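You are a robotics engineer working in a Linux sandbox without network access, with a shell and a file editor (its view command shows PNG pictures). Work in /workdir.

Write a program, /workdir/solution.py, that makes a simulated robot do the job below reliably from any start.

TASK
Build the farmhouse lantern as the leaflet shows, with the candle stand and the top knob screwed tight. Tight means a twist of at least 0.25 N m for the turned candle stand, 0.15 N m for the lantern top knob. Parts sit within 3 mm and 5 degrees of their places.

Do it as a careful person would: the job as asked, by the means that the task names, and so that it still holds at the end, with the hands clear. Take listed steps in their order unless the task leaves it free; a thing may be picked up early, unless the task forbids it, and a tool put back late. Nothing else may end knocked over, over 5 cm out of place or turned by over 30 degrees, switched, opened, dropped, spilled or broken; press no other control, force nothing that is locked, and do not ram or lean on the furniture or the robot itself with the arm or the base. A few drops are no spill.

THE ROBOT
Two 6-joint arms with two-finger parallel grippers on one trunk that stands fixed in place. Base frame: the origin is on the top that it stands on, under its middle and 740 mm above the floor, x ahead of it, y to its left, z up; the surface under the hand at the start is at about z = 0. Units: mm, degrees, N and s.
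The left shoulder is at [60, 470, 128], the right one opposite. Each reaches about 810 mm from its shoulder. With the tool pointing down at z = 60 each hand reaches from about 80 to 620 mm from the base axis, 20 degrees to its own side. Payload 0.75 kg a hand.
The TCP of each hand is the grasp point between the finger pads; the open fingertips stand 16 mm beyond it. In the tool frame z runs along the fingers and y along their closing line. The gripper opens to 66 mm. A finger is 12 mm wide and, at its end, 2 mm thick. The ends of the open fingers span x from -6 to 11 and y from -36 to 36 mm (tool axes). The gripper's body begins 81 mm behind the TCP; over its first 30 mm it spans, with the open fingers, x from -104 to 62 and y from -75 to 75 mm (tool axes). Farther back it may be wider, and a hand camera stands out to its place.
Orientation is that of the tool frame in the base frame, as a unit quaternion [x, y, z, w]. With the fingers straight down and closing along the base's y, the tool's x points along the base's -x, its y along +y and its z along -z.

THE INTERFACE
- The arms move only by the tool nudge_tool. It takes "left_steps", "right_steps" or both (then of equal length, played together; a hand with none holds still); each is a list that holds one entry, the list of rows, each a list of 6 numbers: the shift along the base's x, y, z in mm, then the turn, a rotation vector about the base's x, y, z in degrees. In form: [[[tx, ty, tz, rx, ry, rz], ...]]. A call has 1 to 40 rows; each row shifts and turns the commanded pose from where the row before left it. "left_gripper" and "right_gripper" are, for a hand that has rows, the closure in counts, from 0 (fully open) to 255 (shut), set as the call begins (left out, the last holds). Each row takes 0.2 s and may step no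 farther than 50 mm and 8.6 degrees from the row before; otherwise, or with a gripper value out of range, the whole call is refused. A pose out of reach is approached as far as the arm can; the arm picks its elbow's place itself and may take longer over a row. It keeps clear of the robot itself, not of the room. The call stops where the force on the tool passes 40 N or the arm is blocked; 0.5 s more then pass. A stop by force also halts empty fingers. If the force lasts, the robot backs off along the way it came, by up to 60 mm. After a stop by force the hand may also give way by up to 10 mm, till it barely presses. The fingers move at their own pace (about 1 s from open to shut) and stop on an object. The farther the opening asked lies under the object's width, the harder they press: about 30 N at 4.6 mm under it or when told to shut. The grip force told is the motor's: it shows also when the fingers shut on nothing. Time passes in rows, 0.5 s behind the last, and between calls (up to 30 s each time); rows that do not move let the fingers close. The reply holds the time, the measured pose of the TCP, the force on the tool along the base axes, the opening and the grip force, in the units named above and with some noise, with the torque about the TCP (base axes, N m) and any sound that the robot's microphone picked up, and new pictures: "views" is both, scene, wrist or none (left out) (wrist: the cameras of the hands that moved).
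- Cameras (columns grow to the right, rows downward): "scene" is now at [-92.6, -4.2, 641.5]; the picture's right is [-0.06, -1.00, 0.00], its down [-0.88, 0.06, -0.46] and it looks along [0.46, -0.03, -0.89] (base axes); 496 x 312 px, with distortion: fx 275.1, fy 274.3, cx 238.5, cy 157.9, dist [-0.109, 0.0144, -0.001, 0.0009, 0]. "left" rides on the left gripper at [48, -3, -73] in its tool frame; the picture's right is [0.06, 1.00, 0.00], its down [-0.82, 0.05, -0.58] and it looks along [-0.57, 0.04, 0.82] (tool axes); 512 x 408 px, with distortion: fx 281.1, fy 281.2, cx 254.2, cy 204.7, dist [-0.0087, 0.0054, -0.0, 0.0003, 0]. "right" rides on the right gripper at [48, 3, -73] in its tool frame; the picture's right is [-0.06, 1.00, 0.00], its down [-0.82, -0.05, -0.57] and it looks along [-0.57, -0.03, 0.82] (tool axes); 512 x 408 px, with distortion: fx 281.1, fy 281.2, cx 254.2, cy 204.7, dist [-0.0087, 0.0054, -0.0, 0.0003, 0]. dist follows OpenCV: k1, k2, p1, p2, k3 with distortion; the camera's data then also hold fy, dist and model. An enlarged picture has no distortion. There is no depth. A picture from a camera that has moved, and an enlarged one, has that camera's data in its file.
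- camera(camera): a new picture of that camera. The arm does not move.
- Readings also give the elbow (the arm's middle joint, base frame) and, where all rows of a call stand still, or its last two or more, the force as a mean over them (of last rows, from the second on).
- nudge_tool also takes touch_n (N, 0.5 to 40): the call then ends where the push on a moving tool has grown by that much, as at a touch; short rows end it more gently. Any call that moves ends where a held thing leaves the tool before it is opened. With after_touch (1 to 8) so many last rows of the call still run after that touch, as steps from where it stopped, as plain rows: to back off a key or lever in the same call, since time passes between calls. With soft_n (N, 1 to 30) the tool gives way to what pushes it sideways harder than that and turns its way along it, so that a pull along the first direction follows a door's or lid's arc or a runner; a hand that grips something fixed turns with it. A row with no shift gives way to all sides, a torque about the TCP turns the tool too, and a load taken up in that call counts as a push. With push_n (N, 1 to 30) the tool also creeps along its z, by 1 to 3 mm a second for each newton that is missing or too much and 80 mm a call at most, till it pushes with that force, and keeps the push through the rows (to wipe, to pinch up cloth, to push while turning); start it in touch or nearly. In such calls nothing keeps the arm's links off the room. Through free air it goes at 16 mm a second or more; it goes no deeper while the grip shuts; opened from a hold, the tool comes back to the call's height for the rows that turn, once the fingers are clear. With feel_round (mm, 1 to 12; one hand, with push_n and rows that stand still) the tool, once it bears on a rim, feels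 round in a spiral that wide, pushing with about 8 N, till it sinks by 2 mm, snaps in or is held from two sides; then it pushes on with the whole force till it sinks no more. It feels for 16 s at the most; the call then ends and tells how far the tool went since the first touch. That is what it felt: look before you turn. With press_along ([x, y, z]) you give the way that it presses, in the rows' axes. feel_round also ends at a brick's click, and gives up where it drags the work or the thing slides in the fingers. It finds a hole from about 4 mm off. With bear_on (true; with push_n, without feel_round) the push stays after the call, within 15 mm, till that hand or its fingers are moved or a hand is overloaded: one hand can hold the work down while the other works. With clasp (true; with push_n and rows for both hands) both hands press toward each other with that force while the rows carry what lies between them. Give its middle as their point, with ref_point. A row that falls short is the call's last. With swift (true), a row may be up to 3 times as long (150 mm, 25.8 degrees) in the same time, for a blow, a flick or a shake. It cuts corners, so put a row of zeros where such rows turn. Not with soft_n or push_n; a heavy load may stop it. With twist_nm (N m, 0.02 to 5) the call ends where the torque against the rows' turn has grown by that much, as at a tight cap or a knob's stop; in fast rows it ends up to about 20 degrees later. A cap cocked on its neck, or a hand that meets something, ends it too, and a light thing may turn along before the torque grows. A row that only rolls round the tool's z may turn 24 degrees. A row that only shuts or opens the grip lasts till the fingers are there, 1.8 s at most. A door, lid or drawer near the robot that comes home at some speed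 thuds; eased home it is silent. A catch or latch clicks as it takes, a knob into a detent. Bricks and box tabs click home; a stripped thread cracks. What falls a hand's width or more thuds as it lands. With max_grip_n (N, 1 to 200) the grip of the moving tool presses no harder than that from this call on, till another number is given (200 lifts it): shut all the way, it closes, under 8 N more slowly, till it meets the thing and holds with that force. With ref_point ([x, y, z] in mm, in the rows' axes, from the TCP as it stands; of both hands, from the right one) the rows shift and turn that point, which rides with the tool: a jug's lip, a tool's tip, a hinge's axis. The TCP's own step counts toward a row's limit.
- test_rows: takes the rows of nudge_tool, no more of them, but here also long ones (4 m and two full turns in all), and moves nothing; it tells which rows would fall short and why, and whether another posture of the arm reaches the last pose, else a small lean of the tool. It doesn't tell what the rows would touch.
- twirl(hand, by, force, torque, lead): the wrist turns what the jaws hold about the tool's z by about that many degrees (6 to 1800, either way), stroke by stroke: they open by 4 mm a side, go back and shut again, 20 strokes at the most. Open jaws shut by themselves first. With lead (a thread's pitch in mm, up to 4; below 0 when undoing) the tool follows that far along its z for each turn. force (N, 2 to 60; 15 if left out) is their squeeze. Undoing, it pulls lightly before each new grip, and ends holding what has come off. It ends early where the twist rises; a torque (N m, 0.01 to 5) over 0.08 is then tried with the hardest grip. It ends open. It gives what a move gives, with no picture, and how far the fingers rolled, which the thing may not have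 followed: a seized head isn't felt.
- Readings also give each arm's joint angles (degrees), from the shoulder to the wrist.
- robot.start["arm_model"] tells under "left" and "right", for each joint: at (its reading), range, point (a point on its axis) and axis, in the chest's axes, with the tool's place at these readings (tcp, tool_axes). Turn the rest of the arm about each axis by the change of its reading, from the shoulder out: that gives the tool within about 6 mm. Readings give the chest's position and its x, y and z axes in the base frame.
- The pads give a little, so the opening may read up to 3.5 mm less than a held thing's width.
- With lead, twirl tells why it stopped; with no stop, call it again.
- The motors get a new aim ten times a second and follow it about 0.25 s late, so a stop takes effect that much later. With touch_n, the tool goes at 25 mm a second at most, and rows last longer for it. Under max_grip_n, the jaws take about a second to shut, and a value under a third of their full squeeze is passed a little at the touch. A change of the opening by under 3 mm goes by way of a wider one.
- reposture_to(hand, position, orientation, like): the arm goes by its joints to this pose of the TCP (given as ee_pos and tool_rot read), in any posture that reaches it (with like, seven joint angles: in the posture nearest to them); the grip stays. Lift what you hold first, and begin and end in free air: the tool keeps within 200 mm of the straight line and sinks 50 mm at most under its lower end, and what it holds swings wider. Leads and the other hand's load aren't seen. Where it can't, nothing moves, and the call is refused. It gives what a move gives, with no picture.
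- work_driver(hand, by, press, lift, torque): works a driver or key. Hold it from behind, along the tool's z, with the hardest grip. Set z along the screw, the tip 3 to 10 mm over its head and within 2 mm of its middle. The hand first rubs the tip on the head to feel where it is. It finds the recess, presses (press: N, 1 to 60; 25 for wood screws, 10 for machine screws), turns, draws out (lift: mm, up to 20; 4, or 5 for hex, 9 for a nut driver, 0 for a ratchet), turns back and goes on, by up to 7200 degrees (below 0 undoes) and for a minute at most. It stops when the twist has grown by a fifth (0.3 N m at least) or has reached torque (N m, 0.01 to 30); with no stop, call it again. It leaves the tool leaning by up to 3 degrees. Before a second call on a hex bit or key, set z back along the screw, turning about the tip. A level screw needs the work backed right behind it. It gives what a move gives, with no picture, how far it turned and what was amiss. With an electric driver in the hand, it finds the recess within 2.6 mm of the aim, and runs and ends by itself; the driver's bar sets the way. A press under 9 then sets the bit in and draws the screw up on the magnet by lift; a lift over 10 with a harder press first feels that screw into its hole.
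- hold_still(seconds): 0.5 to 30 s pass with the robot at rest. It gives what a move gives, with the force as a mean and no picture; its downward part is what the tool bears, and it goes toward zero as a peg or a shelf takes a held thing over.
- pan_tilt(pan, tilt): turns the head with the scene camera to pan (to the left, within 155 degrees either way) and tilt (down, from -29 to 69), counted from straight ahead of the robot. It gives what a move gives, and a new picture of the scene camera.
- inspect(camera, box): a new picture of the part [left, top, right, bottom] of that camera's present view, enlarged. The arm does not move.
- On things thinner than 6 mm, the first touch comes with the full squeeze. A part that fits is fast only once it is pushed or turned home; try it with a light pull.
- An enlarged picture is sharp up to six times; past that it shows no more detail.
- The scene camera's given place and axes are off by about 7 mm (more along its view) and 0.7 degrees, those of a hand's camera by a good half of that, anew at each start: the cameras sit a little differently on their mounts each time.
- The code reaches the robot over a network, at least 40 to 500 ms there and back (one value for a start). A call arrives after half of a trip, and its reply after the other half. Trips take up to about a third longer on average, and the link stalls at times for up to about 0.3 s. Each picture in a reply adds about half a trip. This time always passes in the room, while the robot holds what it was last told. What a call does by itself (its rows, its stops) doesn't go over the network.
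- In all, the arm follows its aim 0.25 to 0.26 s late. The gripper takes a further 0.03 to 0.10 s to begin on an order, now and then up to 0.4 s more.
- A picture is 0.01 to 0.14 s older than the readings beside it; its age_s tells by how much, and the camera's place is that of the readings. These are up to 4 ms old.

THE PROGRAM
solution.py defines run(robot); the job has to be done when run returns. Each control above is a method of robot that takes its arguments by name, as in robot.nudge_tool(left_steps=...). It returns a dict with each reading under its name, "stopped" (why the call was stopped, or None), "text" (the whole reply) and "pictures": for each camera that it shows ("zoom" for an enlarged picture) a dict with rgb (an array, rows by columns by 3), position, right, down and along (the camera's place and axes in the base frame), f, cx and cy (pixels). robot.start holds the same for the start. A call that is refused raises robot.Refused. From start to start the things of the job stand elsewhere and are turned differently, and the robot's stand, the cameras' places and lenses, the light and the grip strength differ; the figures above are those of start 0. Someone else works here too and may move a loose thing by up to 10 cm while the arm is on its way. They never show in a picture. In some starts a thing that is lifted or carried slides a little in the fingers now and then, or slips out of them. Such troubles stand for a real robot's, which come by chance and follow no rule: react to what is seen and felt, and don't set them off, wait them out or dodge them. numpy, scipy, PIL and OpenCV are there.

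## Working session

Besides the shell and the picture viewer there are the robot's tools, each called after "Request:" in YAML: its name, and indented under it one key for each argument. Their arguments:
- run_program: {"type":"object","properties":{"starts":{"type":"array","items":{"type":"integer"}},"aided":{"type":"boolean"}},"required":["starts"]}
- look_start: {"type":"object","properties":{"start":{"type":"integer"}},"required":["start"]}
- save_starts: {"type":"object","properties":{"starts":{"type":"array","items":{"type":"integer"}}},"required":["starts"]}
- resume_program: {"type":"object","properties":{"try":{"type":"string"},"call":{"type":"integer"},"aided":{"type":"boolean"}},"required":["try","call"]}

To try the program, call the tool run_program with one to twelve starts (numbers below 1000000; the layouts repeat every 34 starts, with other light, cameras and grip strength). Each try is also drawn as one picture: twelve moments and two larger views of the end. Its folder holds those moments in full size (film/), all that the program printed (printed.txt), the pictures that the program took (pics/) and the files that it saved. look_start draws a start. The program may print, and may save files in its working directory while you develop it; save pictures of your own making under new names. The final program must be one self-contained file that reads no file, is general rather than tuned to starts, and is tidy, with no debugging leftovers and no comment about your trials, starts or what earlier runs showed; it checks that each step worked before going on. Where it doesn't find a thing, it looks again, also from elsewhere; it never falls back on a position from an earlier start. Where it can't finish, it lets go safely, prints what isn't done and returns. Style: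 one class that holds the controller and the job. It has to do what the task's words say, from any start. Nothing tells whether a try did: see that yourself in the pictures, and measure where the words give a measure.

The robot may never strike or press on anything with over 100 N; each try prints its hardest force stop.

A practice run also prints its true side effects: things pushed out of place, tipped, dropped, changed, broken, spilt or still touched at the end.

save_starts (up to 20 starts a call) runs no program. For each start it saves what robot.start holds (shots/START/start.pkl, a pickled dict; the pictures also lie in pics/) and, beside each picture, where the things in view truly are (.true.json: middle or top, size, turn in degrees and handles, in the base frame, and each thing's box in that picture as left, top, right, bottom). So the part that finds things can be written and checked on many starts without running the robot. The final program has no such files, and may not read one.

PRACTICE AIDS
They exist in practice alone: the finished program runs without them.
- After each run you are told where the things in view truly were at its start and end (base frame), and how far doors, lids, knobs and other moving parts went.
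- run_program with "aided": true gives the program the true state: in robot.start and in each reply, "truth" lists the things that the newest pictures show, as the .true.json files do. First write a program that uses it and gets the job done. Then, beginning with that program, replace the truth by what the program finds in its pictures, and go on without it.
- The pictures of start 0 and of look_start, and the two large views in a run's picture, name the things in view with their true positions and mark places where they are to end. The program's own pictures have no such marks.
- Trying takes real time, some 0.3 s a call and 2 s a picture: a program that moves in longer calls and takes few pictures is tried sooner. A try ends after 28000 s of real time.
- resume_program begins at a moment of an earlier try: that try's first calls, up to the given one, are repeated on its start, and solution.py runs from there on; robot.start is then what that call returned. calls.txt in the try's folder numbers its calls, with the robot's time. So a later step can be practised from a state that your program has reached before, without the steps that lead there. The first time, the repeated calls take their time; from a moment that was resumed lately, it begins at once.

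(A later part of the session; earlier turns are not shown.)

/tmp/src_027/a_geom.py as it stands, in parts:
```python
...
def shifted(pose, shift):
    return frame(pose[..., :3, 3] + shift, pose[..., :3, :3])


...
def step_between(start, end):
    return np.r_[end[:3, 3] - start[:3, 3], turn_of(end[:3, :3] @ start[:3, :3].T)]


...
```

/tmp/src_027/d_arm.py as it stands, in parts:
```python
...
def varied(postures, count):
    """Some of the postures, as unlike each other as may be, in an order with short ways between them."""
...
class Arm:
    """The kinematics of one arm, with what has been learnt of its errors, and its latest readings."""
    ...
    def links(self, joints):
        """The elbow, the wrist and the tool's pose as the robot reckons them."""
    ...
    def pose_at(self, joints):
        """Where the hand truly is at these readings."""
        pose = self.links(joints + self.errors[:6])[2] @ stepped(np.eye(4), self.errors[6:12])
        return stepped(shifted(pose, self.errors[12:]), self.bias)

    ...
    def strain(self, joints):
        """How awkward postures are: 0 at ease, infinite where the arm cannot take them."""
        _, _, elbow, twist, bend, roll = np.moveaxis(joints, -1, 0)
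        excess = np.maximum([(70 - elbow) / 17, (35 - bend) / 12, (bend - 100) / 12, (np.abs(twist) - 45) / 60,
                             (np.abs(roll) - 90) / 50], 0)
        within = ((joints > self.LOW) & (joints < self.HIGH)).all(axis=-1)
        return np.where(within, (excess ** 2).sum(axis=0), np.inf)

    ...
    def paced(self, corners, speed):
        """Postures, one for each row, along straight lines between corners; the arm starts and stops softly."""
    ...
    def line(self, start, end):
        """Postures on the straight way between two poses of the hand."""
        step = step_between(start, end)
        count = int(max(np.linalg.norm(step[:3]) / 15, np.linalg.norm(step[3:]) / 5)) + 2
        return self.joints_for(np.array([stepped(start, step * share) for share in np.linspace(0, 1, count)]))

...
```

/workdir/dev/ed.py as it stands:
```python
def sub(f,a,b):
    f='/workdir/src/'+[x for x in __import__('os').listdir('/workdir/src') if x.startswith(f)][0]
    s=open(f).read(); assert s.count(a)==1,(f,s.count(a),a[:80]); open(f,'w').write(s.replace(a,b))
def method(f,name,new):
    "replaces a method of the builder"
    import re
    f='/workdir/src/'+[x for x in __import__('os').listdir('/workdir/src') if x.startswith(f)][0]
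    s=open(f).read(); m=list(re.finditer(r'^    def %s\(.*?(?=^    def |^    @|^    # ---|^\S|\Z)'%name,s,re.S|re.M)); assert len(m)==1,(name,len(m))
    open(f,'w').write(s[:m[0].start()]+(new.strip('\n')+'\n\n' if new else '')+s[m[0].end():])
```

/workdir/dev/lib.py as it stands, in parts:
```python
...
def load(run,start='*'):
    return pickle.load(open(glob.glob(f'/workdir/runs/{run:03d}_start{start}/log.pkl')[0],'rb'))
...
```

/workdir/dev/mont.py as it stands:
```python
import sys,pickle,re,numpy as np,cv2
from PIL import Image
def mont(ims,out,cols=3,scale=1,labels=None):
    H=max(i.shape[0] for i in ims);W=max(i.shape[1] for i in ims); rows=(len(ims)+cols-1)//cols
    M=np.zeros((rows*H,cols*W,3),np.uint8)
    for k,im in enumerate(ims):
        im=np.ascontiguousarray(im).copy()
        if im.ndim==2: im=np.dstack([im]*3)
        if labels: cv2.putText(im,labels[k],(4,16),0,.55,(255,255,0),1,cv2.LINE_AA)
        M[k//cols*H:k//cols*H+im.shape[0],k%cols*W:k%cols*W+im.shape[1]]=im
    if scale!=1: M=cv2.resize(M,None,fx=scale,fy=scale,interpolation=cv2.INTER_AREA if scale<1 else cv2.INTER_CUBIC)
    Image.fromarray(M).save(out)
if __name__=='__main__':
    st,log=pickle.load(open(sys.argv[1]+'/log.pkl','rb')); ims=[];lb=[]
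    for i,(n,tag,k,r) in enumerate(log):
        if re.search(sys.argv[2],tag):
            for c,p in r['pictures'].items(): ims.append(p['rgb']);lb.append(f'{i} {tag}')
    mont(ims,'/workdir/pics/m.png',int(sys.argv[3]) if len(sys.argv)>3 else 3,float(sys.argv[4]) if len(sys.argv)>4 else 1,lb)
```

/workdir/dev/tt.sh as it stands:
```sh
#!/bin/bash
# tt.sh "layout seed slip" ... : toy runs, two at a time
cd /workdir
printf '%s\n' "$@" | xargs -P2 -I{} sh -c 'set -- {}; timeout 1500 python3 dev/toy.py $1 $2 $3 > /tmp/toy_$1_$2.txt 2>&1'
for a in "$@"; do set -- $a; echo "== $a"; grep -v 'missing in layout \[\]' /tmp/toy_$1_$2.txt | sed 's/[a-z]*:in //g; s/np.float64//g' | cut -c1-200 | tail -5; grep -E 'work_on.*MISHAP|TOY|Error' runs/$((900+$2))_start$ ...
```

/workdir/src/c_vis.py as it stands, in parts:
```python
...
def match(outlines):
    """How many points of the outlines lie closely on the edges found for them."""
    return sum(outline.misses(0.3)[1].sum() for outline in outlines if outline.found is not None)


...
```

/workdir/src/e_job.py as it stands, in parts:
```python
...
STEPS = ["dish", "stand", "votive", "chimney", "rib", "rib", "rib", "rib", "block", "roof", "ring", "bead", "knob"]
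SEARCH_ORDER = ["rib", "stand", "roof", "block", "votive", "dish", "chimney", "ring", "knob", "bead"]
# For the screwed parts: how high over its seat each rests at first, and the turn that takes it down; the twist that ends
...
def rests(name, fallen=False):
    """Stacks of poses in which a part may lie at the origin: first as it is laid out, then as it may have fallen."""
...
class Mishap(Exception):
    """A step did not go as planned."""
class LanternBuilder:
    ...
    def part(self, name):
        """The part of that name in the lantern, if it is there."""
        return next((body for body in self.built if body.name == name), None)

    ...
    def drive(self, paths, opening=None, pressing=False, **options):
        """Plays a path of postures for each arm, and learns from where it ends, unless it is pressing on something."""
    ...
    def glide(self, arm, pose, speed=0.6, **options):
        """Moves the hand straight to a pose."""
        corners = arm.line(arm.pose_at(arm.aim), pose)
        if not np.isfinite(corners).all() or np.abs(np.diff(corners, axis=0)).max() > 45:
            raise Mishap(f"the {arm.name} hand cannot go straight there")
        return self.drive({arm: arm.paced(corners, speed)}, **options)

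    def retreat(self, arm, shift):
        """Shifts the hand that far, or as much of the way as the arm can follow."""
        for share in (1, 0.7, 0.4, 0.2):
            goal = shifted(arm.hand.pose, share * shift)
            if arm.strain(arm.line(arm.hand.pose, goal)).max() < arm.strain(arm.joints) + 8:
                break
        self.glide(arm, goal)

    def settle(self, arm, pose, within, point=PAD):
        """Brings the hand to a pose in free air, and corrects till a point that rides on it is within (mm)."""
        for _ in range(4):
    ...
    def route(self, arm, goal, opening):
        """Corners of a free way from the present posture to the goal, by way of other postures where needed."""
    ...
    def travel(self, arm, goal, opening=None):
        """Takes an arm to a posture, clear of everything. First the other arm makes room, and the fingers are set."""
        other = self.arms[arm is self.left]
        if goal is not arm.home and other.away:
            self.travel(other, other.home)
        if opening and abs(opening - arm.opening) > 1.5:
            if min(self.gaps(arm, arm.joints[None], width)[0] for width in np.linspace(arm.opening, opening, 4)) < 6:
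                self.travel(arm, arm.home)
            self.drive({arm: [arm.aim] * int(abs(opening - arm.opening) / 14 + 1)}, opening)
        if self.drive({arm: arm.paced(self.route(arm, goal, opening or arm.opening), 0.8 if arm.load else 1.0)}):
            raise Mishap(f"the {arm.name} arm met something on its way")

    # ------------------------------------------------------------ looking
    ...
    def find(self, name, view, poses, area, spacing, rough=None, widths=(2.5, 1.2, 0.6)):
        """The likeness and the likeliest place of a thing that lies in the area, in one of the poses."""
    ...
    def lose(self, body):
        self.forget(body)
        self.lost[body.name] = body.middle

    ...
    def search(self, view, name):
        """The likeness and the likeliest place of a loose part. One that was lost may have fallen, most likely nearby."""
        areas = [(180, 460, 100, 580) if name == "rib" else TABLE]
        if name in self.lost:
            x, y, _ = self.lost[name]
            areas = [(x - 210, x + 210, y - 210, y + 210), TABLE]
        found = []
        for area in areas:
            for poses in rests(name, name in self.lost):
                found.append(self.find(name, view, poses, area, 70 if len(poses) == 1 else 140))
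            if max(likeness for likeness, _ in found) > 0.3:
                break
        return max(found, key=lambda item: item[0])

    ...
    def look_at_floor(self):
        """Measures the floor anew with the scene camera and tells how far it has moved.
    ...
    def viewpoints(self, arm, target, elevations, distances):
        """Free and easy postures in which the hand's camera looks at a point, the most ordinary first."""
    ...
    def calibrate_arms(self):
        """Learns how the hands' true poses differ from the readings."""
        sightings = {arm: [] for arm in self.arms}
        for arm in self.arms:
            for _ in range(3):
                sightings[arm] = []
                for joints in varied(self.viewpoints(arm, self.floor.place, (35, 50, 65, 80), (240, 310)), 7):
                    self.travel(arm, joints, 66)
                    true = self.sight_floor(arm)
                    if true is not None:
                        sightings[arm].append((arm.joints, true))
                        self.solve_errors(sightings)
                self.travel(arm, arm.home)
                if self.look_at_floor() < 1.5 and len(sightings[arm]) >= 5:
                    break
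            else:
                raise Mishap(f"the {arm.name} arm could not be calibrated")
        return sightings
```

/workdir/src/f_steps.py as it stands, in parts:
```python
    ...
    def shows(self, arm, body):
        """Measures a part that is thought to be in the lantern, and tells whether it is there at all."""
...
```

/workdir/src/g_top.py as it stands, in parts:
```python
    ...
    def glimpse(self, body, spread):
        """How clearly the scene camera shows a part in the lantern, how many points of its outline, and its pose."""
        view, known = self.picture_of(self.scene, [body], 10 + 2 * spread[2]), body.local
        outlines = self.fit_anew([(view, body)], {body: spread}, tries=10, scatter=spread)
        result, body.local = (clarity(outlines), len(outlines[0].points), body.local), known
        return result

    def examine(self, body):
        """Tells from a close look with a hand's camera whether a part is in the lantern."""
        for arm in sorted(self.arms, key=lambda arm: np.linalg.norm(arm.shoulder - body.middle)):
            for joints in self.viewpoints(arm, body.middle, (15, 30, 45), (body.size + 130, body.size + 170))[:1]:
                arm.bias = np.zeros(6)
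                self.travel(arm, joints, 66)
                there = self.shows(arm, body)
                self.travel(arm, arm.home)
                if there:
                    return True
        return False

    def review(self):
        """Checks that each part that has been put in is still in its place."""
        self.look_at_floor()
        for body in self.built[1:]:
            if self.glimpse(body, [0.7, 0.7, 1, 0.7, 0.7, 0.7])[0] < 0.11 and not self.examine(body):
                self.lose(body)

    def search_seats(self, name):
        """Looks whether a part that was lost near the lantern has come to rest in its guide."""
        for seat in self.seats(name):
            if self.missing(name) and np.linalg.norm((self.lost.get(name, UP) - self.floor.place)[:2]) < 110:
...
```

```bash
cd /workdir/dev; cat ed.py; cat > /tmp/q2.py <<'E'
import sys,re,glob; sys.path.insert(0,'/workdir/dev')
from lib import *
import pickle
out=[]
for d in sorted(glob.glob('/workdir/runs/027_start*')):
    f=open(d+'/log.pkl','rb'); n,name,k,q=pickle.load(f)
    arms={h:Arm(h,q) for h in('left','right')} if False else None
    for l in open(d+'/trace.txt'):
        m=re.match(r'\s*(\d+)\s+\d+s travel (\w+) \[([^\]]*)\].*\] \[([^\]]*)\]\s*$',l)
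        if m:
            g=np.array(m[3].split(),float); j=np.array(m[4].split(),float)
            a=Arm.__new__(Arm); a.shoulder=np.zeros(3)
            s=step_between(a.links(g)[2],a.links(j)[2])
            out.append((np.linalg.norm(s[:3]),np.linalg.norm(s[3:]),np.abs(g-j).max(),j[2],g[2],d[-3:],int(m[1])))
A=np.array([o[:5] for o in out]); print(len(A),np.percentile(A[:,:3],[50,90,99,100],axis=0))
for o in sorted(out,key=lambda o:-o[0])[:5]+sorted(out,key=lambda o:-o[1])[:5]+sorted(out,key=lambda o:o[3])[:8]: print(np.array(o[:5]),o[5:])
E
python3 /tmp/q2.py
```

```text
def sub(f,a,b):
    f='/workdir/src/'+[x for x in __import__('os').listdir('/workdir/src') if x.startswith(f)][0]
    s=open(f).read(); assert s.count(a)==1,(f,s.count(a),a[:80]); open(f,'w').write(s.replace(a,b))
def method(f,name,new):
    "replaces a method of the builder"
    import re
    f='/workdir/src/'+[x for x in __import__('os').listdir('/workdir/src') if x.startswith(f)][0]
    s=open(f).read(); m=list(re.finditer(r'^    def %s\(.*?(?=^    def |^    @|^    # ---|^\S|\Z)'%name,s,re.S|re.M)); assert len(m)==1,(name,len(m))
    open(f,'w').write(s[:m[0].start()]+(new.strip('\n')+'\n\n' if new else '')+s[m[0].end():])
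714 [[  5.28   1.61   1.9 ]
 [ 12.04   2.82   3.7 ]
 [ 17.97   3.37   6.47]
 [ 25.14 179.66 181.  ]]
[25.14  3.75  3.   52.6  55.2 ] ('rt3', 439)
[ 20.5    2.04   5.    97.5  102.5 ] ('t11', 553)
[ 19.94   2.01   4.3   98.2  102.5 ] ('t12', 158)
[ 19.6    1.66   4.4   98.1  102.5 ] ('t11', 345)
[ 18.83   1.62   4.6   97.9  102.5 ] ('rt0', 513)
[  2.98 179.66 181.    11.8   44.7 ] ('t12', 156)
[ 4.14  3.78  6.3  43.4  49.7 ] ('t12', 183)
[25.14  3.75  3.   52.6  55.2 ] ('rt3', 439)
[ 3.11  3.75  7.8  38.2  46.  ] ('t12', 212)
[ 2.48  3.66  4.5  73.2  76.5 ] ('rt9', 200)
[  2.98 179.66 181.    11.8   44.7 ] ('t12', 156)
[ 7.85  3.66  6.6  34.8  41.4 ] ('rt0', 212)
[ 8.47  2.91  5.2  37.4  42.6 ] ('t12', 193)
[ 4.53  3.17  5.5  38.   43.5 ] ('t12', 133)
[ 3.11  3.75  7.8  38.2  46.  ] ('t12', 212)
[ 7.57  2.93  4.7  38.4  43.1 ] ('t12', 201)
[ 8.99  1.34  1.9  38.5  40.4 ] ('t11', 514)
[ 5.64  2.89  4.4  39.9  44.3 ] ('t12', 144)
```

```bash
cd /workdir/dev; cat > /tmp/e1.py <<'E'
import sys; sys.path.insert(0,'/workdir/dev')
from ed import *
method('e','retreat','''
    def retreat(self, arm, shift):
        """Shifts the hand that far, or as much of the way as the arm can follow with its elbow still bent."""
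        start = arm.pose_at(arm.aim)
        for share in (1, 0.7, 0.4, 0.2):
            way = arm.line(start, shifted(start, share * shift))
            if arm.strain(way).max() < arm.strain(arm.aim) + 8 and way[:, 2].min() > min(34, arm.aim[2] - 1):
                break
        self.glide(arm, shifted(start, share * shift))
''')
sub('e','''        if self.drive({arm: arm.paced(self.route(arm, goal, opening or arm.opening), 0.8 if arm.load else 1.0)}):
            raise Mishap(f"the {arm.name} arm met something on its way")
''','''        for _ in range(3):
            if self.drive({arm: arm.paced(self.route(arm, goal, opening or arm.opening), 0.8 if arm.load else 1.0)}):
                raise Mishap(f"the {arm.name} arm met something on its way")
            if np.abs(arm.joints - goal).max() < 15:
                return
        raise Mishap(f"the {arm.name} arm does not get there")
''')
sub('e','''            for poses in rests(name, name in self.lost):
                found.append(self.find(name, view, poses, area, 70 if len(poses) == 1 else 140))
''','''            for fallen, poses in enumerate(rests(name, name in self.lost)):
                likeness, body = self.find(name, view, poses, area, 70 if len(poses) == 1 else 140)
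                found.append((likeness * (0.85 if fallen and name != "rib" else 1), body))
''')
sub('e','''SEARCH_ORDER =''','''# For each part, the later one that keeps it from coming out again.
KEEPERS = {"dish": "stand", "stand": "votive", "votive": "chimney", "chimney": "block", "rib": "block", "block": "roof",
           "roof": "ring", "ring": "bead", "bead": "knob", "knob": None}
SEARCH_ORDER =''')
method('g','review','''
    def review(self):
        """Checks that the parts which could have come out of the lantern again are still in their places."""
        self.look_at_floor()
        for body in self.built[:0:-1]:
            if self.part(KEEPERS[body.name]) or self.glimpse(body, [0.7, 0.7, 1, 0.7, 0.7, 0.7])[0] > 0.11:
                continue
            if not self.examine(body):
                self.lose(body)
''')
method('g','examine','''
    def examine(self, body):
        """Tells from close looks with the hands' cameras whether a part is in the lantern."""
        for arm in sorted(self.arms, key=lambda arm: np.linalg.norm(arm.shoulder - body.middle)):
            there = False
            for joints in varied(self.viewpoints(arm, body.middle, (15, 30, 45), (body.size + 130, body.size + 170)), 2):
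                arm.bias = np.zeros(6)
                self.travel(arm, joints, 66)
                if there := self.shows(arm, body):
                    break
            self.travel(arm, arm.home)
            if there:
                return True
        return False
''')
E
python3 /tmp/e1.py; cd /workdir; grep -n "def clarity" -A14 src/c_vis.py; grep -n "def promising" -A28 src/c_vis.py; grep -n "def match" -A8 src/c_vis.py;  cat dev/x7.py
```

```text
275:def clarity(outlines):
276-    """How clearly the outlines show: about 0.3 for plain edges, and hardly above 0 where there is no such thing."""
277-    return agreement(outlines) * sum(o.strength * len(o.points) for o in outlines) / max(sum(len(o.points) for o in outlines), 60)
278-
279-
280-def promising(views, body, nudges, others, count):
281-    """Those of the nudges after which the body's outline lies best on the edges in the views, give or take 2 mm."""
282-    before, scores = body.local, np.zeros(len(nudges))
283-    for index, nudge in enumerate(nudges):
284-        body.nudge(nudge)
285-        for outline in (Outline(view, body, others) for view in views):
286-            if len(outline.points) > 15:
287-                span = int(np.clip(2 * np.median(outline.scale), 2, 20))
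288-                scores[index] += outline.scores((-span, -span), (span, span)).max() * np.sqrt(len(outline.points))
289-        body.local = before
280:def promising(views, body, nudges, others, count):
281-    """Those of the nudges after which the body's outline lies best on the edges in the views, give or take 2 mm."""
282-    before, scores = body.local, np.zeros(len(nudges))
283-    for index, nudge in enumerate(nudges):
284-        body.nudge(nudge)
285-        for outline in (Outline(view, body, others) for view in views):
286-            if len(outline.points) > 15:
287-                span = int(np.clip(2 * np.median(outline.scale), 2, 20))
288-                scores[index] += outline.scores((-span, -span), (span, span)).max() * np.sqrt(len(outline.points))
289-        body.local = before
290-    return nudges[np.argsort(-scores)[:count]]
291-
292-
293-def fit_anew(pairs, free, others=(), reach=0.0, tries=10, scatter=(2, 2, 2, 5, 5, 5)):
294-    """Fits from several guesses at the first node's pose, since like edges lie side by side, and keeps the best fit."""
295-    before, spreads, fits = [node.local for node in free], np.array(list(free.values())), []
296-    guesses = np.random.default_rng(0).normal(size=(tries // 2, 6)) * np.minimum(spreads[0], scatter)
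297-    for guess in np.vstack([np.zeros(6), guesses, -guesses]):
298-        outlines = fit(pairs, free, others, reach, (1.6, 0.8, 0.4), [guess])
299-        drifts = [node.drift(local) for node, local in zip(free, before)]
300-        fits.append((match(outlines) * (1 - 0.01 * np.sum((drifts / spreads) ** 2)), drifts))
301-        for node, local in zip(free, before):
302-            node.local = local
303-    return fit(pairs, free, others, 0, (0.6, 0.35), max(fits, key=lambda item: item[0])[1])
304-
305-
306-def overhead(pictures, camera, f=640.0):
307-    """Joins pictures of the scene camera into one view that looks straight down from where it stands."""
308-    down = Node(camera.name, frame(camera.place, np.array([[0.0, -1, 0], [-1, 0, 0], [0, 0, -1]])))
265:def match(outlines):
266-    """How many points of the outlines lie closely on the edges found for them."""
267-    return sum(outline.misses(0.3)[1].sum() for outline in outlines if outline.found is not None)
268-
269-
270-def agreement(outlines):
271-    """The share of all the outlines' points that lie on edges."""
272-    return sum(o.support * len(o.points) for o in outlines) / max(sum(len(o.points) for o in outlines), 10)
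273-
FLOORS={0: [384.0, 6.0], 1: [392.0, -12.0], 2: [287.0, 127.0], 3: [180.0, -90.0], 4: [303.0, 66.0], 5: [333.0, 87.0], 6: [311.0, 9.0], 7: [368.0, 125.0], 8: [404.0, 39.0], 9: [263.0, 11.0], 10: [334.0, 93.0], 11: [379.0, 90.0], 12: [393.0, -23.0], 13: [389.0, 54.0], 14: [344.0, 146.0], 15: [372.0, -6.0], 16: [233.0, 89.0]}

def layout(b):
    if 'K' in globals(): return K
    c=TAP.truth['floor'][0]['centre'][:2]
    return min(FLOORS,key=lambda k:np.linalg.norm(np.subtract(FLOORS[k],c)))
def drops(b,names,seed):
    b.prepare(); rng=np.random.default_rng(seed)
    for name in names:
        if time.time()-TAP.t0>1750: break
        try:
            body=next((x for x in b.loose if x.name==name),None)
            if body is None: continue
            z={'dish':29,'stand':33,'votive':73,'chimney':80,'block':193,'roof':212,'ring':215,'bead':230,'knob':250}.get(name)
            seats=b.seats('rib') if z is None else [Node(name,frame(z*UP),parent=b.floor)]
            cost,arm,grasp,seat=b.best_carry(body,seats)
            if arm is None: continue
            b.pick(arm,body,grasp); b.lift(arm); turns=symmetries(name)
            seat.local=seat.local@turns[b.put_costs(arm,body,seat.pose,turns@inverse(body.local)).argmin()]
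            path=arm.paced(b.route(arm,arm.joints_for(b.holding(arm,seat,PARTS[name].clear+19)),arm.opening),.8)
            k=max(int(rng.uniform(.05,.6)*len(path)),1); b.drive({arm:path[:k]})
            TAP.say('DROP',name,'from',body.place,'lean %.0f'%lean_of(body.pose),k,len(path))
            arm.load=None; b.drive({arm:path[k:k+6]},min(arm.opening+9,66)); b.lose(body); arm.aim=arm.joints
        except Mishap as e: TAP.say('DROP failed',name,e)
        for attempt in range(3):
            try:
                b.clear_hands(); b.look_at_floor(); b.resurvey(); b.scout()
                if not attempt: TAP.say('LANDED',name,_raw(name))
                found=[x for x in b.loose if x.name==name]
                if not found: break
                body=found[-1]; spots=b.spots(body,5)
                cost,arm,grasp,seat=b.best_carry(body,[Node(name,p) for p in spots])
                if arm is None: b.doubt(body); continue
                b.pick(arm,body,grasp); b.lift(arm); b.set_down(arm,[seat.pose]); b.clear_hands(); b.picture_of(b.scene,[body]); TAP.say('RIGHTED',name,body.middle,_raw(name)); break
            except Mishap as e: TAP.say('RETRY',name,e)
        b.lost.pop(name,None)
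        if b.missing(name): b.fixtures.append(Node(name,frame([2000,0,0]),SHAPES[name]))
def main(b):
    k=layout(b)
    if k==7: drops(b,['votive','knob','rib','block','bead','stand','chimney','roof','ring','dish'],1)
    elif k==8: drops(b,['bead','chimney','stand','roof','knob','rib','votive','block','dish','ring'],2)
    elif k==10: drops(b,['roof','block','ring','rib','dish','knob','chimney','bead','votive','stand'],3)
    else: b.build(); print('undone',b.undone())
```

```bash
cd /workdir; python3 - <<'E'
import sys; sys.path.insert(0,'/workdir/dev')
from ed import *
sub('e','if arm.strain(way).max() < arm.strain(arm.aim) + 8','if arm.strain(way).max() <= arm.strain(arm.aim) + 8')
E
for d in runs/027_start* runs/026_start*; do echo $d $(stat -c %y $d/ov/$(ls $d/ov | head -1) | cut -c12-19) $(stat -c %y $d/trace.txt | cut -c12-19) $(tail -1 $d/trace.txt); done; free -m; df -h /workdir | tail -1
(dev/tt.sh "3 1 0" "9 2 0.15" > /tmp/tt.out 2>&1 &)
```

```text
runs/027_start0 06:39:59 07:22:32 1009 2213s END real 2605s cpu 338s rss 278 MB
runs/027_start11 06:39:58 07:14:36 910 1831s END real 2128s cpu 301s rss 299 MB
runs/027_start12 06:39:27 07:18:15 954 2000s END real 2377s cpu 279s rss 301 MB
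runs/027_start3 06:39:06 07:15:38 887 1875s END real 2227s cpu 308s rss 303 MB
runs/027_start4 06:39:25 07:26:35 766 1860s END real 2876s cpu 1199s rss 334 MB
runs/027_start5 06:39:58 07:13:39 872 1787s END real 2074s cpu 313s rss 324 MB
runs/027_start6 06:39:28 07:13:19 840 1728s END real 2081s cpu 276s rss 310 MB
runs/027_start9 06:39:57 07:12:18 847 1705s END real 1991s cpu 273s rss 272 MB
runs/026_start1 04:57:42 05:39:37 1028 2072s END real 2570s cpu 323s rss 313 MB
runs/026_start10 04:58:12 05:25:03 535 1356s END real 1657s cpu 394s rss 374 MB
runs/026_start2 04:57:42 05:39:02 880 2026s END real 2535s cpu 295s rss 322 MB
runs/026_start3 04:57:40 05:26:32 691 1321s END real 1785s cpu 259s rss 317 MB
runs/026_start4 04:58:06 05:33:33 948 1696s END real 2184s cpu 320s rss 322 MB
runs/026_start6 04:58:08 05:45:34 1264 2316s END real 2904s cpu 558s rss 340 MB
runs/026_start7 04:58:05 05:26:51 439 1079s END real 1781s cpu 560s rss 377 MB
runs/026_start8 04:57:39 05:26:19 462 1145s END real 1774s cpu 484s rss 379 MB
runs/026_start9 04:58:08 05:45:32 1122 2158s END real 2900s cpu 512s rss 332 MB
               total        used        free      shared  buff/cache   available
Mem:            3987         407        3402          13         446        3579
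Swap:              0           0           0
/dev/vda        252G   14G   68G  18% /
```

```bash
cd /workdir; grep -l "slipped out" runs/0*/trace.txt | while read f; do echo "== $f"; grep -E "work_on.*slipped out|left the tool" $f | sed -E 's/ +/ /g' | cut -c1-170; done; cat dev/tk.py
```

```text
== runs/020_start9/trace.txt
 570 1212s !! nudge_tool stopped in row 12 (right hand): the held thing left the tool
== runs/021_start9/trace.txt
== runs/024_start1/trace.txt
== runs/026_start6/trace.txt
1120 1998s !! nudge_tool stopped in row 6 (left hand): the held thing left the tool
== runs/026_start9/trace.txt
 98 206s !! nudge_tool stopped in row 9 (right hand): the held thing left the tool
 98 206s work_on stand MISHAP the stand slipped out of the fingers 
== runs/027_start4/trace.txt
 361 698s !! nudge_tool stopped in row 9 (left hand): the held thing left the tool
 361 698s work_on rib MISHAP the rib slipped out of the fingers 
 766 1860s !! nudge_tool stopped in row 23 (left hand): the held thing left the tool
# tk.py RUN name... : when the true pose of these things changed
from lib import *
L=Log(sys.argv[1]); th=float(([a for a in sys.argv[2:] if a[0].isdigit()]+[4])[0])
for name in [a for a in sys.argv[2:] if not a[0].isdigit()]:
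    last=None; out=[]
    for n in sorted(L):
        t=truth(L,n,name); f=truth(L,n,'floor')
        if not t: continue
        c=np.array(t[0][0]); rel=c-np.array(f[0][0])*[1,1,0] if f else c
        if last is None or (np.abs(c-last[0]).max()>th and (np.abs(rel-last[1]).max()>th or name=='floor')) or abs(t[0][2]-last[2])>4:
            out.append('%d:%s t%d'%(n,c.astype(int).tolist(),t[0][2])); last=(c,rel,t[0][2])
    print(name,' '.join(out))
```

```bash
cd /workdir; for s in 7 8 10; do echo "== $s"; grep -E "DROP|LANDED|RIGHTED|RETRY" runs/026_start$s/trace.txt | sed -E 's/ +/ /g' | cut -c1-220; done
```

```text
== 7
 68 169s DROP votive from [ 554.5 -215. 127.2] lean 10 7 24
 83 177s LANDED votive [548.0, -216.0, 33.0] y-54.0 t30
 102 213s RETRY votive the votive lies otherwise than it seemed
 121 246s RETRY votive the votive lies otherwise than it seemed
 132 271s DROP knob from [487.1 321.2 189.2] lean 1 13 24
 150 295s LANDED knob [490.0, 325.0, 24.0] y57.0 t0
 167 338s RIGHTED knob [160. 30. 20.] [160.0, 36.0, 20.0] y-75.0 t0
 177 356s DROP rib from [263.7 252. 86.2] lean 90 4 31
 195 401s LANDED rib [370.0, 466.0, 13.0] y-90.0 t90 [378.0, 419.0, 13.0] y-90.0 t90 [370.0, 372.0, 13.0] y-90.0 t90 [347.0, 289.0, 12.0] y-114.0 t72
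 245 603s DROP block from [390.8 -17.1 169.8] lean 1 8 15
 262 646s LANDED block [259.0, -28.0, 43.0] y156.0 t26
 300 786s RETRY block the block is not where it was
 311 810s DROP bead from [410.5 -17.9 87.5] lean 1 2 12
 329 841s LANDED bead [411.0, -12.0, 10.0] y-67.0 t0
 346 883s RIGHTED bead [340. -30. 10.] [341.0, -26.0, 10.0] y12.0 t0
 357 904s DROP stand from [ 462.8 -227.8 73.3] lean 5 5 20
 375 929s LANDED stand [443.0, -273.0, 32.0] y-13.0 t84
 395 983s RIGHTED stand [460. -30. 27.] [459.0, -26.0, 27.0] y100.0 t0
 404 1003s DROP chimney from [169. -77.2 59.3] lean 37 15 30
 421 1039s LANDED chimney [153.0, -74.0, 31.0] y-70.0 t0
 439 1079s RIGHTED chimney [250. 30. 31.] [250.0, 38.0, 31.0] y-69.0 t0
== 8
 62 167s DROP failed bead the left hand does not get there
 76 173s LANDED bead [113.0, 7.0, 10.0] y-101.0 t0
 92 220s RIGHTED bead [250. -60. 10.] [239.0, -59.0, 10.0] y-111.0 t0
 101 239s DROP chimney from [ 564.2 -288.1 75.7] lean 2 3 19
 116 246s LANDED chimney [532.0, -332.0, 25.0] y-28.0 t90
 125 280s RETRY chimney the chimney cannot be set down
 156 328s RETRY chimney the chimney cannot be set down
 188 376s RETRY chimney the chimney cannot be set down
 194 389s DROP failed stand the stand is not where it was
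 215 411s LANDED stand [242.0, -177.0, 31.0] y91.0 t0
 232 470s RIGHTED stand [160. -60. 27.] [149.0, -60.0, 27.0] y111.0 t0
 242 491s DROP roof from [ 415.3 -438.1 76.2] lean 18 6 29
 257 498s LANDED roof [404.0, -438.0, 16.0] y-127.0 t10
 273 545s RIGHTED roof [ 250. -210. 13.] [240.0, -209.0, 13.0] y-105.0 t0
 283 572s DROP knob from [402.1 319.6 128.1] lean 35 24 49
 298 579s LANDED knob [455.0, 400.0, 21.0] y84.0 t104
 327 648s RIGHTED knob [280. 0. 20.] [281.0, 1.0, 15.0] y88.0 t90
 337 668s DROP rib from [235.3 210.9 88.3] lean 91 3 33
 359 765s LANDED rib [313.0, 390.0, 13.0] y-87.0 t90 [324.0, 344.0, 13.0] y-87.0 t90 [318.0, 297.0, 13.0] y-87.0 t90 [314.0, 253.0, 20.0] y172.0 t77
 417 1055s DROP votive from [224.8 -92.5 104.2] lean 4 6 16
 432 1063s LANDED votive [197.0, -53.0, 17.0] y3.0 t90
 462 1145s RIGHTED votive [ 310. -300. 32.5] [283.0, -264.0, 21.0] y30.0 t90
== 10
 68 200s DROP roof from [ 397.9 -266.1 76.9] lean 2 2 24
 83 208s LANDED roof [390.0, -269.0, 13.0] y-3.0 t0
 99 260s RIGHTED roof [190. -0. 9.] [186.0, 1.0, 9.0] y-6.0 t0
 109 287s DROP block from [ 323.1 -129.6 74.1] lean 21 6 36
 124 296s LANDED block [321.0, -147.0, 43.0] y-40.0 t10
 140 361s RIGHTED block [460. -30. 9.5] [457.0, -32.0, 34.0] y-45.0 t0
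 149 387s DROP ring from [208.3 -80.5 126.9] lean 26 13 28
 164 396s LANDED ring [212.0, -72.0, 7.0] y177.0 t0
 181 454s RIGHTED ring [ 310. -210. 10.3] [303.0, -211.0, 11.0] y12.0 t0
 191 479s DROP rib from [340.1 204.2 63.6] lean 64 8 23
 206 488s LANDED rib [370.0, 466.0, 13.0] y-90.0 t90 [378.0, 419.0, 13.0] y-90.0 t90 [370.0, 372.0, 13.0] y-90.0 t90 [448.0, 192.0, 17.0] y108.0 t113
 250 699s DROP dish from [ 464.2 -159.4 76.8] lean 2 2 20
 265 707s LANDED dish [459.0, -166.0, 12.0] y4.0 t0
 282 763s RIGHTED dish [ 130. -240. 8.] [124.0, -239.0, 8.0] y3.0 t0
 292 788s DROP knob from [151.3 218.8 118.2] lean 1 4 17
 307 796s LANDED knob [162.0, 188.0, 15.0] y96.0 t84
 325 867s RIGHTED knob [160. -90. 20.] [155.0, -94.0, 20.0] y-73.0 t0
 338 901s DROP chimney from [182. -79.7 86.7] lean 0 5 16
 353 910s LANDED chimney [269.0, -22.0, 31.0] y77.0 t180
 370 979s RIGHTED chimney [130. 120. 31.] [128.0, 117.0, 31.0] y77.0 t180
 381 1005s DROP bead from [ 621.2 -153.1 93.9] lean 0 2 21
 396 1014s LANDED bead [616.0, -158.0, 10.0] y93.0 t0
 426 1093s RIGHTED bead [280. -30. 10.] [276.0, -31.0, 10.0] y30.0 t0
 437 1122s DROP votive from [194.5 8.1 80.7] lean 1 5 13
 455 1157s LANDED votive [193.0, 8.0, 47.0] y7.0 t0
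 459 1174s RETRY votive the votive is not where it was
 478 1223s RETRY votive the votive is not where it was
 505 1287s DROP stand from [ 505.8 -294.4 78. ] lean 1 2 21
 520 1295s LANDED stand [444.0, -309.0, 32.0] y-64.0 t84
 535 1356s RIGHTED stand [ 430. -210. 31.] [425.0, -213.0, 31.0] y-129.0 t0
```

```bash
cd /workdir; cat src/c_vis.py | sed -n 1,262p; sed -n 306,349p src/c_vis.py
```

```text
# ---------------------------------------------------------------- seeing

class Node:
    """Something with a pose: a part, a hand or a camera. It rides on its parent."""

    def __init__(self, name, pose, shape=None, parent=None):
        self.name, self.local, self.shape, self.parent = name, pose, shape, parent

    rest = None  # the pose on its parent that it ought to have
    pivot = np.zeros(3)  # the point about which a fit turns it, in its own frame
    axes = np.eye(3)  # the axes along and about which a fit moves it, in its parent's frame

    @property
    def pose(self):
        return self.local if self.parent is None else self.parent.pose @ self.local

    @pose.setter
    def pose(self, pose):
        self.local = pose if self.parent is None else inverse(self.parent.pose) @ pose

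    @property
    def place(self):
        return self.pose[:3, 3]

    @property
    def middle(self):
        return apply(self.pose, self.shape.middle)

    @property
    def size(self):
        return np.linalg.norm(self.shape.corners - self.shape.middle, axis=1).max()

    def locate(self, other):
        """Where another node is in this one's frame."""
        return apply(inverse(self.pose), other.place)

    def may_hide(self, middle, size, eye):
        """Whether the node comes near the lines of sight to a ball of that size."""
        own = self.middle - eye
        share = np.clip(own @ (middle - eye) / np.sum((middle - eye) ** 2), 0, 1)
        return np.linalg.norm(own - share * (middle - eye)) < self.size + size

    def nudge(self, step):
        step = np.r_[self.axes @ step[:3], self.axes @ step[3:]]
        self.local = stepped(self.local @ frame(self.pivot), step) @ frame(-self.pivot)

    def drift(self, before):
        """The nudge that has brought it here from an earlier pose on its parent."""
        step = step_between(before @ frame(self.pivot), self.local @ frame(self.pivot))
        return np.r_[step[:3] @ self.axes, step[3:] @ self.axes]

    def attach(self, parent):
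        pose, self.parent, self.axes = self.pose, parent, np.eye(3)
        self.pose = pose

    def chain(self):
        return [self] + ([] if self.parent is None else self.parent.chain())


class View:
    """A picture without distortion, and the camera that took it."""

    def __init__(self, picture, camera):
        self.camera = camera
        self.f, self.middle = picture["f"], np.array([picture["cx"], picture["cy"]])
        self.rgb = np.ascontiguousarray(picture["rgb"])
        self.size = np.array(self.rgb.shape[1::-1])
        self.image = cv2.GaussianBlur(np.sqrt(self.rgb.astype(np.float32) + 8) * 20, (0, 0), 0.8)
        self._strengths = None

    def project(self, points):
        local = apply(inverse(self.camera.pose), points)
        depth = np.maximum(local[..., 2], 1.0)
        return local[..., :2] / depth[..., None] * self.f + self.middle, depth

    def rays(self, pixels):
        pixels = np.atleast_2d(pixels)
        return np.c_[(pixels - self.middle) / self.f, np.ones(len(pixels))] @ self.camera.pose[:3, :3].T

    def on_plane(self, pixels, height):
        rays = self.rays(pixels)
        return self.camera.place + rays * ((height - self.camera.place[2]) / rays[:, 2:])

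    def inside(self, pixels, margin=3):
        return np.all((pixels >= margin) & (pixels <= self.size - 1 - margin), axis=-1)

    def sample(self, pixels, image=None):
        pixels = pixels.astype(np.float32)
        return cv2.remap(self.image if image is None else image, pixels[..., 0], pixels[..., 1],
                         cv2.INTER_LINEAR, borderMode=cv2.BORDER_REPLICATE)

    def silhouette(self, body, margin=0):
        """The pixels that the body's convex hull covers, widened by the margin."""
        mask = np.zeros(self.size[::-1], np.uint8)
        hull = cv2.convexHull(np.round(self.project(apply(body.pose, body.shape.corners))[0]).astype(np.int32))
        cv2.fillConvexPoly(mask, hull, 1)
        if margin:
            cv2.polylines(mask, [hull], True, int(margin > 0), 2 * abs(margin))
        return mask > 0

    def tint(self, body):
        """Log red / green, log green / blue and log brightness of the brighter pixels that the body covers."""
        colours = self.rgb[self.silhouette(body)].astype(float)
        if not len(colours):
            return np.zeros(3)
        logs = np.log(np.median(colours[np.argsort(colours.sum(axis=1))[int(0.6 * len(colours)):]], axis=0) + 1)
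        return np.r_[-np.diff(logs), logs.mean()]

    def blank(self, body):
        """Takes the edges that a body accounts for out of further searches."""
        mask = self.silhouette(body, 2)
        for strength in self.strengths():
            strength[mask] = 0

    def strengths(self):
        """For each of twelve directions, how clearly an edge runs across it, from 0 to 1."""
        if self._strengths is None:
            gx, gy = (cv2.Sobel(self.image, cv2.CV_32F, *d, scale=1 / 8) for d in ((1, 0), (0, 1)))
            xx, xy, yy = (cv2.GaussianBlur((a * b).sum(axis=2), (0, 0), 0.7) for a, b in ((gx, gx), (gx, gy), (gy, gy)))
            size = np.sqrt(xx + yy)
            ridge = size / (size + 1.0 + cv2.GaussianBlur(size, (0, 0), 5.0))
            self._strengths = []
            for angle in np.arange(12) * np.pi / 12:
                c, s = np.float32(np.cos(angle)), np.float32(np.sin(angle))
                share = (c * c * xx + 2 * c * s * xy + s * s * yy) / (xx + yy + 1e-6)
                self._strengths.append(ridge * (share ** 4 - 0.27))
        return self._strengths


class Outline:
    """The edges of a body that one view should show, and the edges found near them."""

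    def __init__(self, view, body, others=()):
        self.view, self.body = view, body
        pose, eye = body.pose, view.camera.place
        own_eye = apply(inverse(pose), eye)
        points, tangents, valid = body.shape.edges(own_eye)
        pixels, depth = view.project(apply(pose, points))
        valid = valid & view.inside(pixels) & (depth > 15)
        valid &= np.linalg.norm(np.cross(tangents, unit(own_eye - points)), axis=1) > 0.25
        index = np.flatnonzero(valid)
        index = index[~body.shape.hides(points[index], own_eye)]
        middle, size = body.middle, body.size
        for other in others:
            if other is not body and len(index) and other.may_hide(middle, size, eye):
                into = inverse(other.pose)
                index = index[~other.shape.hides(apply(into @ pose, points[index]), apply(into, eye))]
        self.index, self.points = index, points[index]
        along = view.project(apply(pose, self.points + 0.1 * tangents[index]))[0] - pixels[index]
        self.normals = unit(along[:, ::-1] * [1, -1])
        self.pixels, self.scale = pixels[index], view.f / depth[index]
        self.found = self.quality = None

    def scores(self, low, high):
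        """The mean edge strength under the outline for each whole-pixel shift from low to high."""
        strengths, size = self.view.strengths(), np.subtract(high, low) + 1
        total = np.zeros(size[::-1], np.float32)
        bins = np.round(np.arctan2(self.normals[:, 1], self.normals[:, 0]) * 12 / np.pi).astype(int) % 12
        width, height = self.view.size
        for (u, v), b in zip((np.round(self.pixels).astype(int) + low).tolist(), bins.tolist()):
            u0, v0, u1, v1 = max(u, 0), max(v, 0), min(u + size[0], width), min(v + size[1], height)
            if u1 > u0 and v1 > v0:
                total[v0 - v:v1 - v, u0 - u:u1 - u] += strengths[b][v0:v1, u0:u1]
        return total / max(len(bins), 1)

    def snap(self, reach):
        """Takes the shift within reach (mm) that best lays the outline on the picture's edges."""
        span = int(np.clip(reach * np.median(self.scale), 2, 150))
        scores = self.scores((-span, -span), (span, span))
        grid = np.arange(-span, span + 1) / span
        scores *= 1 - 0.12 * (grid[None] ** 2 + grid[:, None] ** 2)
        shift = np.array(np.unravel_index(scores.argmax(), scores.shape)[::-1]) - span
        self.found = ((self.pixels + shift) * self.normals).sum(axis=1)[:, None]
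        self.quality = np.ones_like(self.found)

    def search(self, reach):
        """Finds up to three edges across each point of the outline, within reach (mm)."""
        span = np.clip(reach * np.median(self.scale), 2.5, 40)
        across = np.arange(-span - 1, span + 1.01, 0.5)
        line = self.pixels[:, None] + across[:, None] * self.normals[:, None]
        sideways = self.normals[:, None, ::-1] * [1, -1]
        colours = sum(self.view.sample(line + k * sideways) for k in (-2.4, -1.2, 0, 1.2, 2.4)) / 5
        slope = np.linalg.norm(colours[:, 2:] - colours[:, :-2], axis=2)
        left, middle, right = slope[:, :-2], slope[:, 1:-1], slope[:, 2:]
        peaks = np.where((middle > left) & (middle >= right) & self.view.inside(line[:, 2:-2], 1), middle, 0)
        offsets = across[2:-2] + 0.25 * (right - left) / np.maximum(2 * middle - left - right, 1e-6)
        best = np.argsort(-peaks, axis=1)[:, :3]
        peaks = np.take_along_axis(peaks, best, axis=1)
        self.found = (self.pixels * self.normals).sum(axis=1)[:, None] + np.take_along_axis(offsets, best, axis=1)
        self.quality = peaks ** 2 / (peaks ** 2 + 1.0) * np.sqrt(peaks / (peaks[:, :1] + 1e-6))

    def misses(self, width):
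        """How far (mm) each point lies from its likeliest edge, and how much that edge counts."""
        pixels = self.view.project(apply(self.body.pose, self.points))[0]
        misses = (self.found - (pixels * self.normals).sum(axis=1)[:, None]) / self.scale[:, None]
        spread = np.maximum(width, 0.8 / self.scale)[:, None]
        weights = self.quality / (1 + (misses / spread) ** 2) ** 2
        rows, best = np.arange(len(misses)), weights.argmax(axis=1)
        return misses[rows, best], weights[rows, best]

    def gradients(self):
        """The points in the room, and for each the way in which a move changes its miss."""
        points, camera = apply(self.body.pose, self.points), self.view.camera.pose
        local = apply(inverse(camera), points)
        inward = -(self.normals * local[:, :2]).sum(axis=1) / local[:, 2]
        return points, np.c_[self.normals, inward] @ camera[:3, :3].T

    @property
    def strength(self):
        return float(self.scores((-1, -1), (1, 1)).max()) if len(self.points) else 0.0

    @property
    def support(self):
        """The share of the outline that lies on edges of the picture."""
        if self.found is None or not len(self.points):
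            return 0.0
        return float(np.mean(self.misses(0.5)[1] > 0.3))


def fit(pairs, free, others=(), reach=0.0, widths=(2.5, 1.2, 0.6, 0.35), guesses=(), expected=None):
    """Moves the free nodes till the bodies' outlines lie on the edges in their views.

    pairs holds (view, body); free gives for each node how far it may be off its present pose, or off an expected
    one, as six standard deviations along and about its axes; reach (mm) is how far to search at first, and guesses
    holds nudges for the nodes to begin with. Returns the outlines."""
    nodes = list(free)
    start = {**{node: node.local for node in nodes}, **(expected or {})}
    stiffness = np.concatenate([1 / np.square(np.asarray(free[node], float)) for node in nodes])
    outlines = []
    for node, guess in zip(nodes, guesses):
        node.nudge(guess)
    for width in ((None,) if reach else ()) + tuple(widths):
        outlines = [Outline(view, body, others) for view, body in pairs]
        usable = [outline for outline in outlines if len(outline.points) >= 6]
        for outline in usable:
            outline.snap(reach) if width is None else outline.search(2 * width)
        for _ in range(4):
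            drift = np.concatenate([node.drift(start[node]) for node in nodes])
            matrix, vector = np.diag(stiffness), -stiffness * drift
            for outline in usable:
                misses, weights = outline.misses(1e3 if width is None else width)
                points, ways = outline.gradients()
                rows = np.zeros((len(points), 6 * len(nodes)))
                for i, node in enumerate(nodes):
                    sign = (node in outline.body.chain()) - (node in outline.view.camera.chain())
                    if sign:
                        axes = sign * (node.parent.pose[:3, :3] if node.parent else np.eye(3)) @ node.axes
                        levers = np.radians(np.cross(points - apply(node.pose, node.pivot), ways))
                        rows[:, 6 * i:6 * i + 6] = np.c_[ways @ axes, levers @ axes]
                rough = 0.1 + outline.body.shape.rough
                noise = rough ** 2 + (0.4 / outline.scale) ** 2 + (3.0 if width is None else width / 3) ** 2
                weights = weights / noise * min(1.0, 60 / len(points))
                # a whole outline may look a little wider or narrower than it is, which says nothing of its distance
                swell = np.tanh(((points - outline.body.middle) * ways).sum(axis=1))
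                coupling = rows.T @ (weights * swell)
                share = coupling / (weights @ swell ** 2 + (rough + 0.25 / outline.scale.mean()) ** -2)
                matrix += (rows.T * weights) @ rows - np.outer(share, coupling)
                vector += rows.T @ (weights * misses) - share * (weights * swell @ misses)
            for node, step in zip(nodes, np.linalg.solve(matrix, vector).reshape(-1, 6)):
                node.nudge(step)
    return outlines
def overhead(pictures, camera, f=640.0):
    """Joins pictures of the scene camera into one view that looks straight down from where it stands."""
    down = Node(camera.name, frame(camera.place, np.array([[0.0, -1, 0], [-1, 0, 0], [0, 0, -1]])))
    down.attach(camera)
    middle, size = np.array([1.2, 1.35]) * f, (int(2.4 * f), int(1.3 * f))
    total = np.zeros(size[::-1] + (4,), np.float32)
    for picture in pictures:
        rows, columns = (np.minimum(np.arange(n), np.arange(n)[::-1]) + 1.0 for n in picture["rgb"].shape[:2])
        weights = np.outer(rows, columns)[..., None]
        warp = lens(f, *middle) @ down.local[:3, :3].T @ inverse(lens(picture["f"], picture["cx"], picture["cy"]))
        total += cv2.warpPerspective(np.dstack([picture["rgb"] * weights, weights]).astype(np.float32), warp, size)
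    rgb = total[..., :3] / np.maximum(total[..., 3:], 1e-3)
    return View({"rgb": rgb.astype(np.uint8), "f": f, "cx": middle[0], "cy": middle[1]}, down)


def lens(f, cx, cy):
    return np.array([[f, 0, cx], [0, f, cy], [0, 0, 1]])


def spot(view, shape, poses, area, spacing, count=6):
    """The poses in the area (x from, to, y from, to) at which a shape's outline best matches the view.

    poses holds those that it may have at the origin. Returns up to count of them, well apart, best first."""
    middle, found = shape.middle, []
    for x, y, rest in itertools.product(np.arange(area[0] + spacing / 2, area[1] + spacing / 2, spacing),
                                        np.arange(area[2] + spacing / 2, area[3] + spacing / 2, spacing), poses):
        body = Node("guess", shifted(rest, [x, y, 0]), shape)
        anchor = apply(body.pose, middle)
        pixel = view.project(anchor)[0]
        if not view.inside(pixel, -20):
            continue
        outline = Outline(view, body)
        cell = view.project(anchor + box([-0.55 * spacing, 0.55 * spacing], [-0.55 * spacing, 0.55 * spacing], [0]))[0]
        low, high = (np.clip(np.round(corner - pixel), -150, 150).astype(int) for corner in (cell.min(0), cell.max(0)))
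        scores = outline.scores(low, high) * min(1.0, len(outline.points) / 30)
        shift = np.array(np.unravel_index(scores.argmax(), scores.shape)[::-1]) + low
        found.append((scores.max(), shifted(body.pose, view.on_plane(pixel + shift, anchor[2])[0] - anchor)))
    best = []
    for _, pose in sorted(found, key=lambda item: -item[0]):
        if all(np.linalg.norm(apply(pose, middle) - apply(other, middle)) > 12 for other in best):
            best.append(pose)
            if len(best) == count:
                break
    return best
```

```bash
sleep 330; cat /tmp/tt.out
```

```text
== 3 1 0
undone []
world: {'stand': (1500.0), 'knob': (2150.0)} t 1329 cpu 280
== 9 2 0.15
undone []
world: {'stand': (1500.0), 'knob': (2150.0)} t 1456 cpu 331
 403 684s TOY dropped rib [357.1 257.6 12. ] 90.0
 404 694s work_on rib MISHAP the rib slipped out of the fingers 
 523 859s TOY dropped roof [ 303.6 -138.3 9. ] 0.0
 524 868s work_on roof MISHAP the roof slipped out of the fingers 
 540 873s work_on roof MISHAP no hand can take the roof to its place 
```

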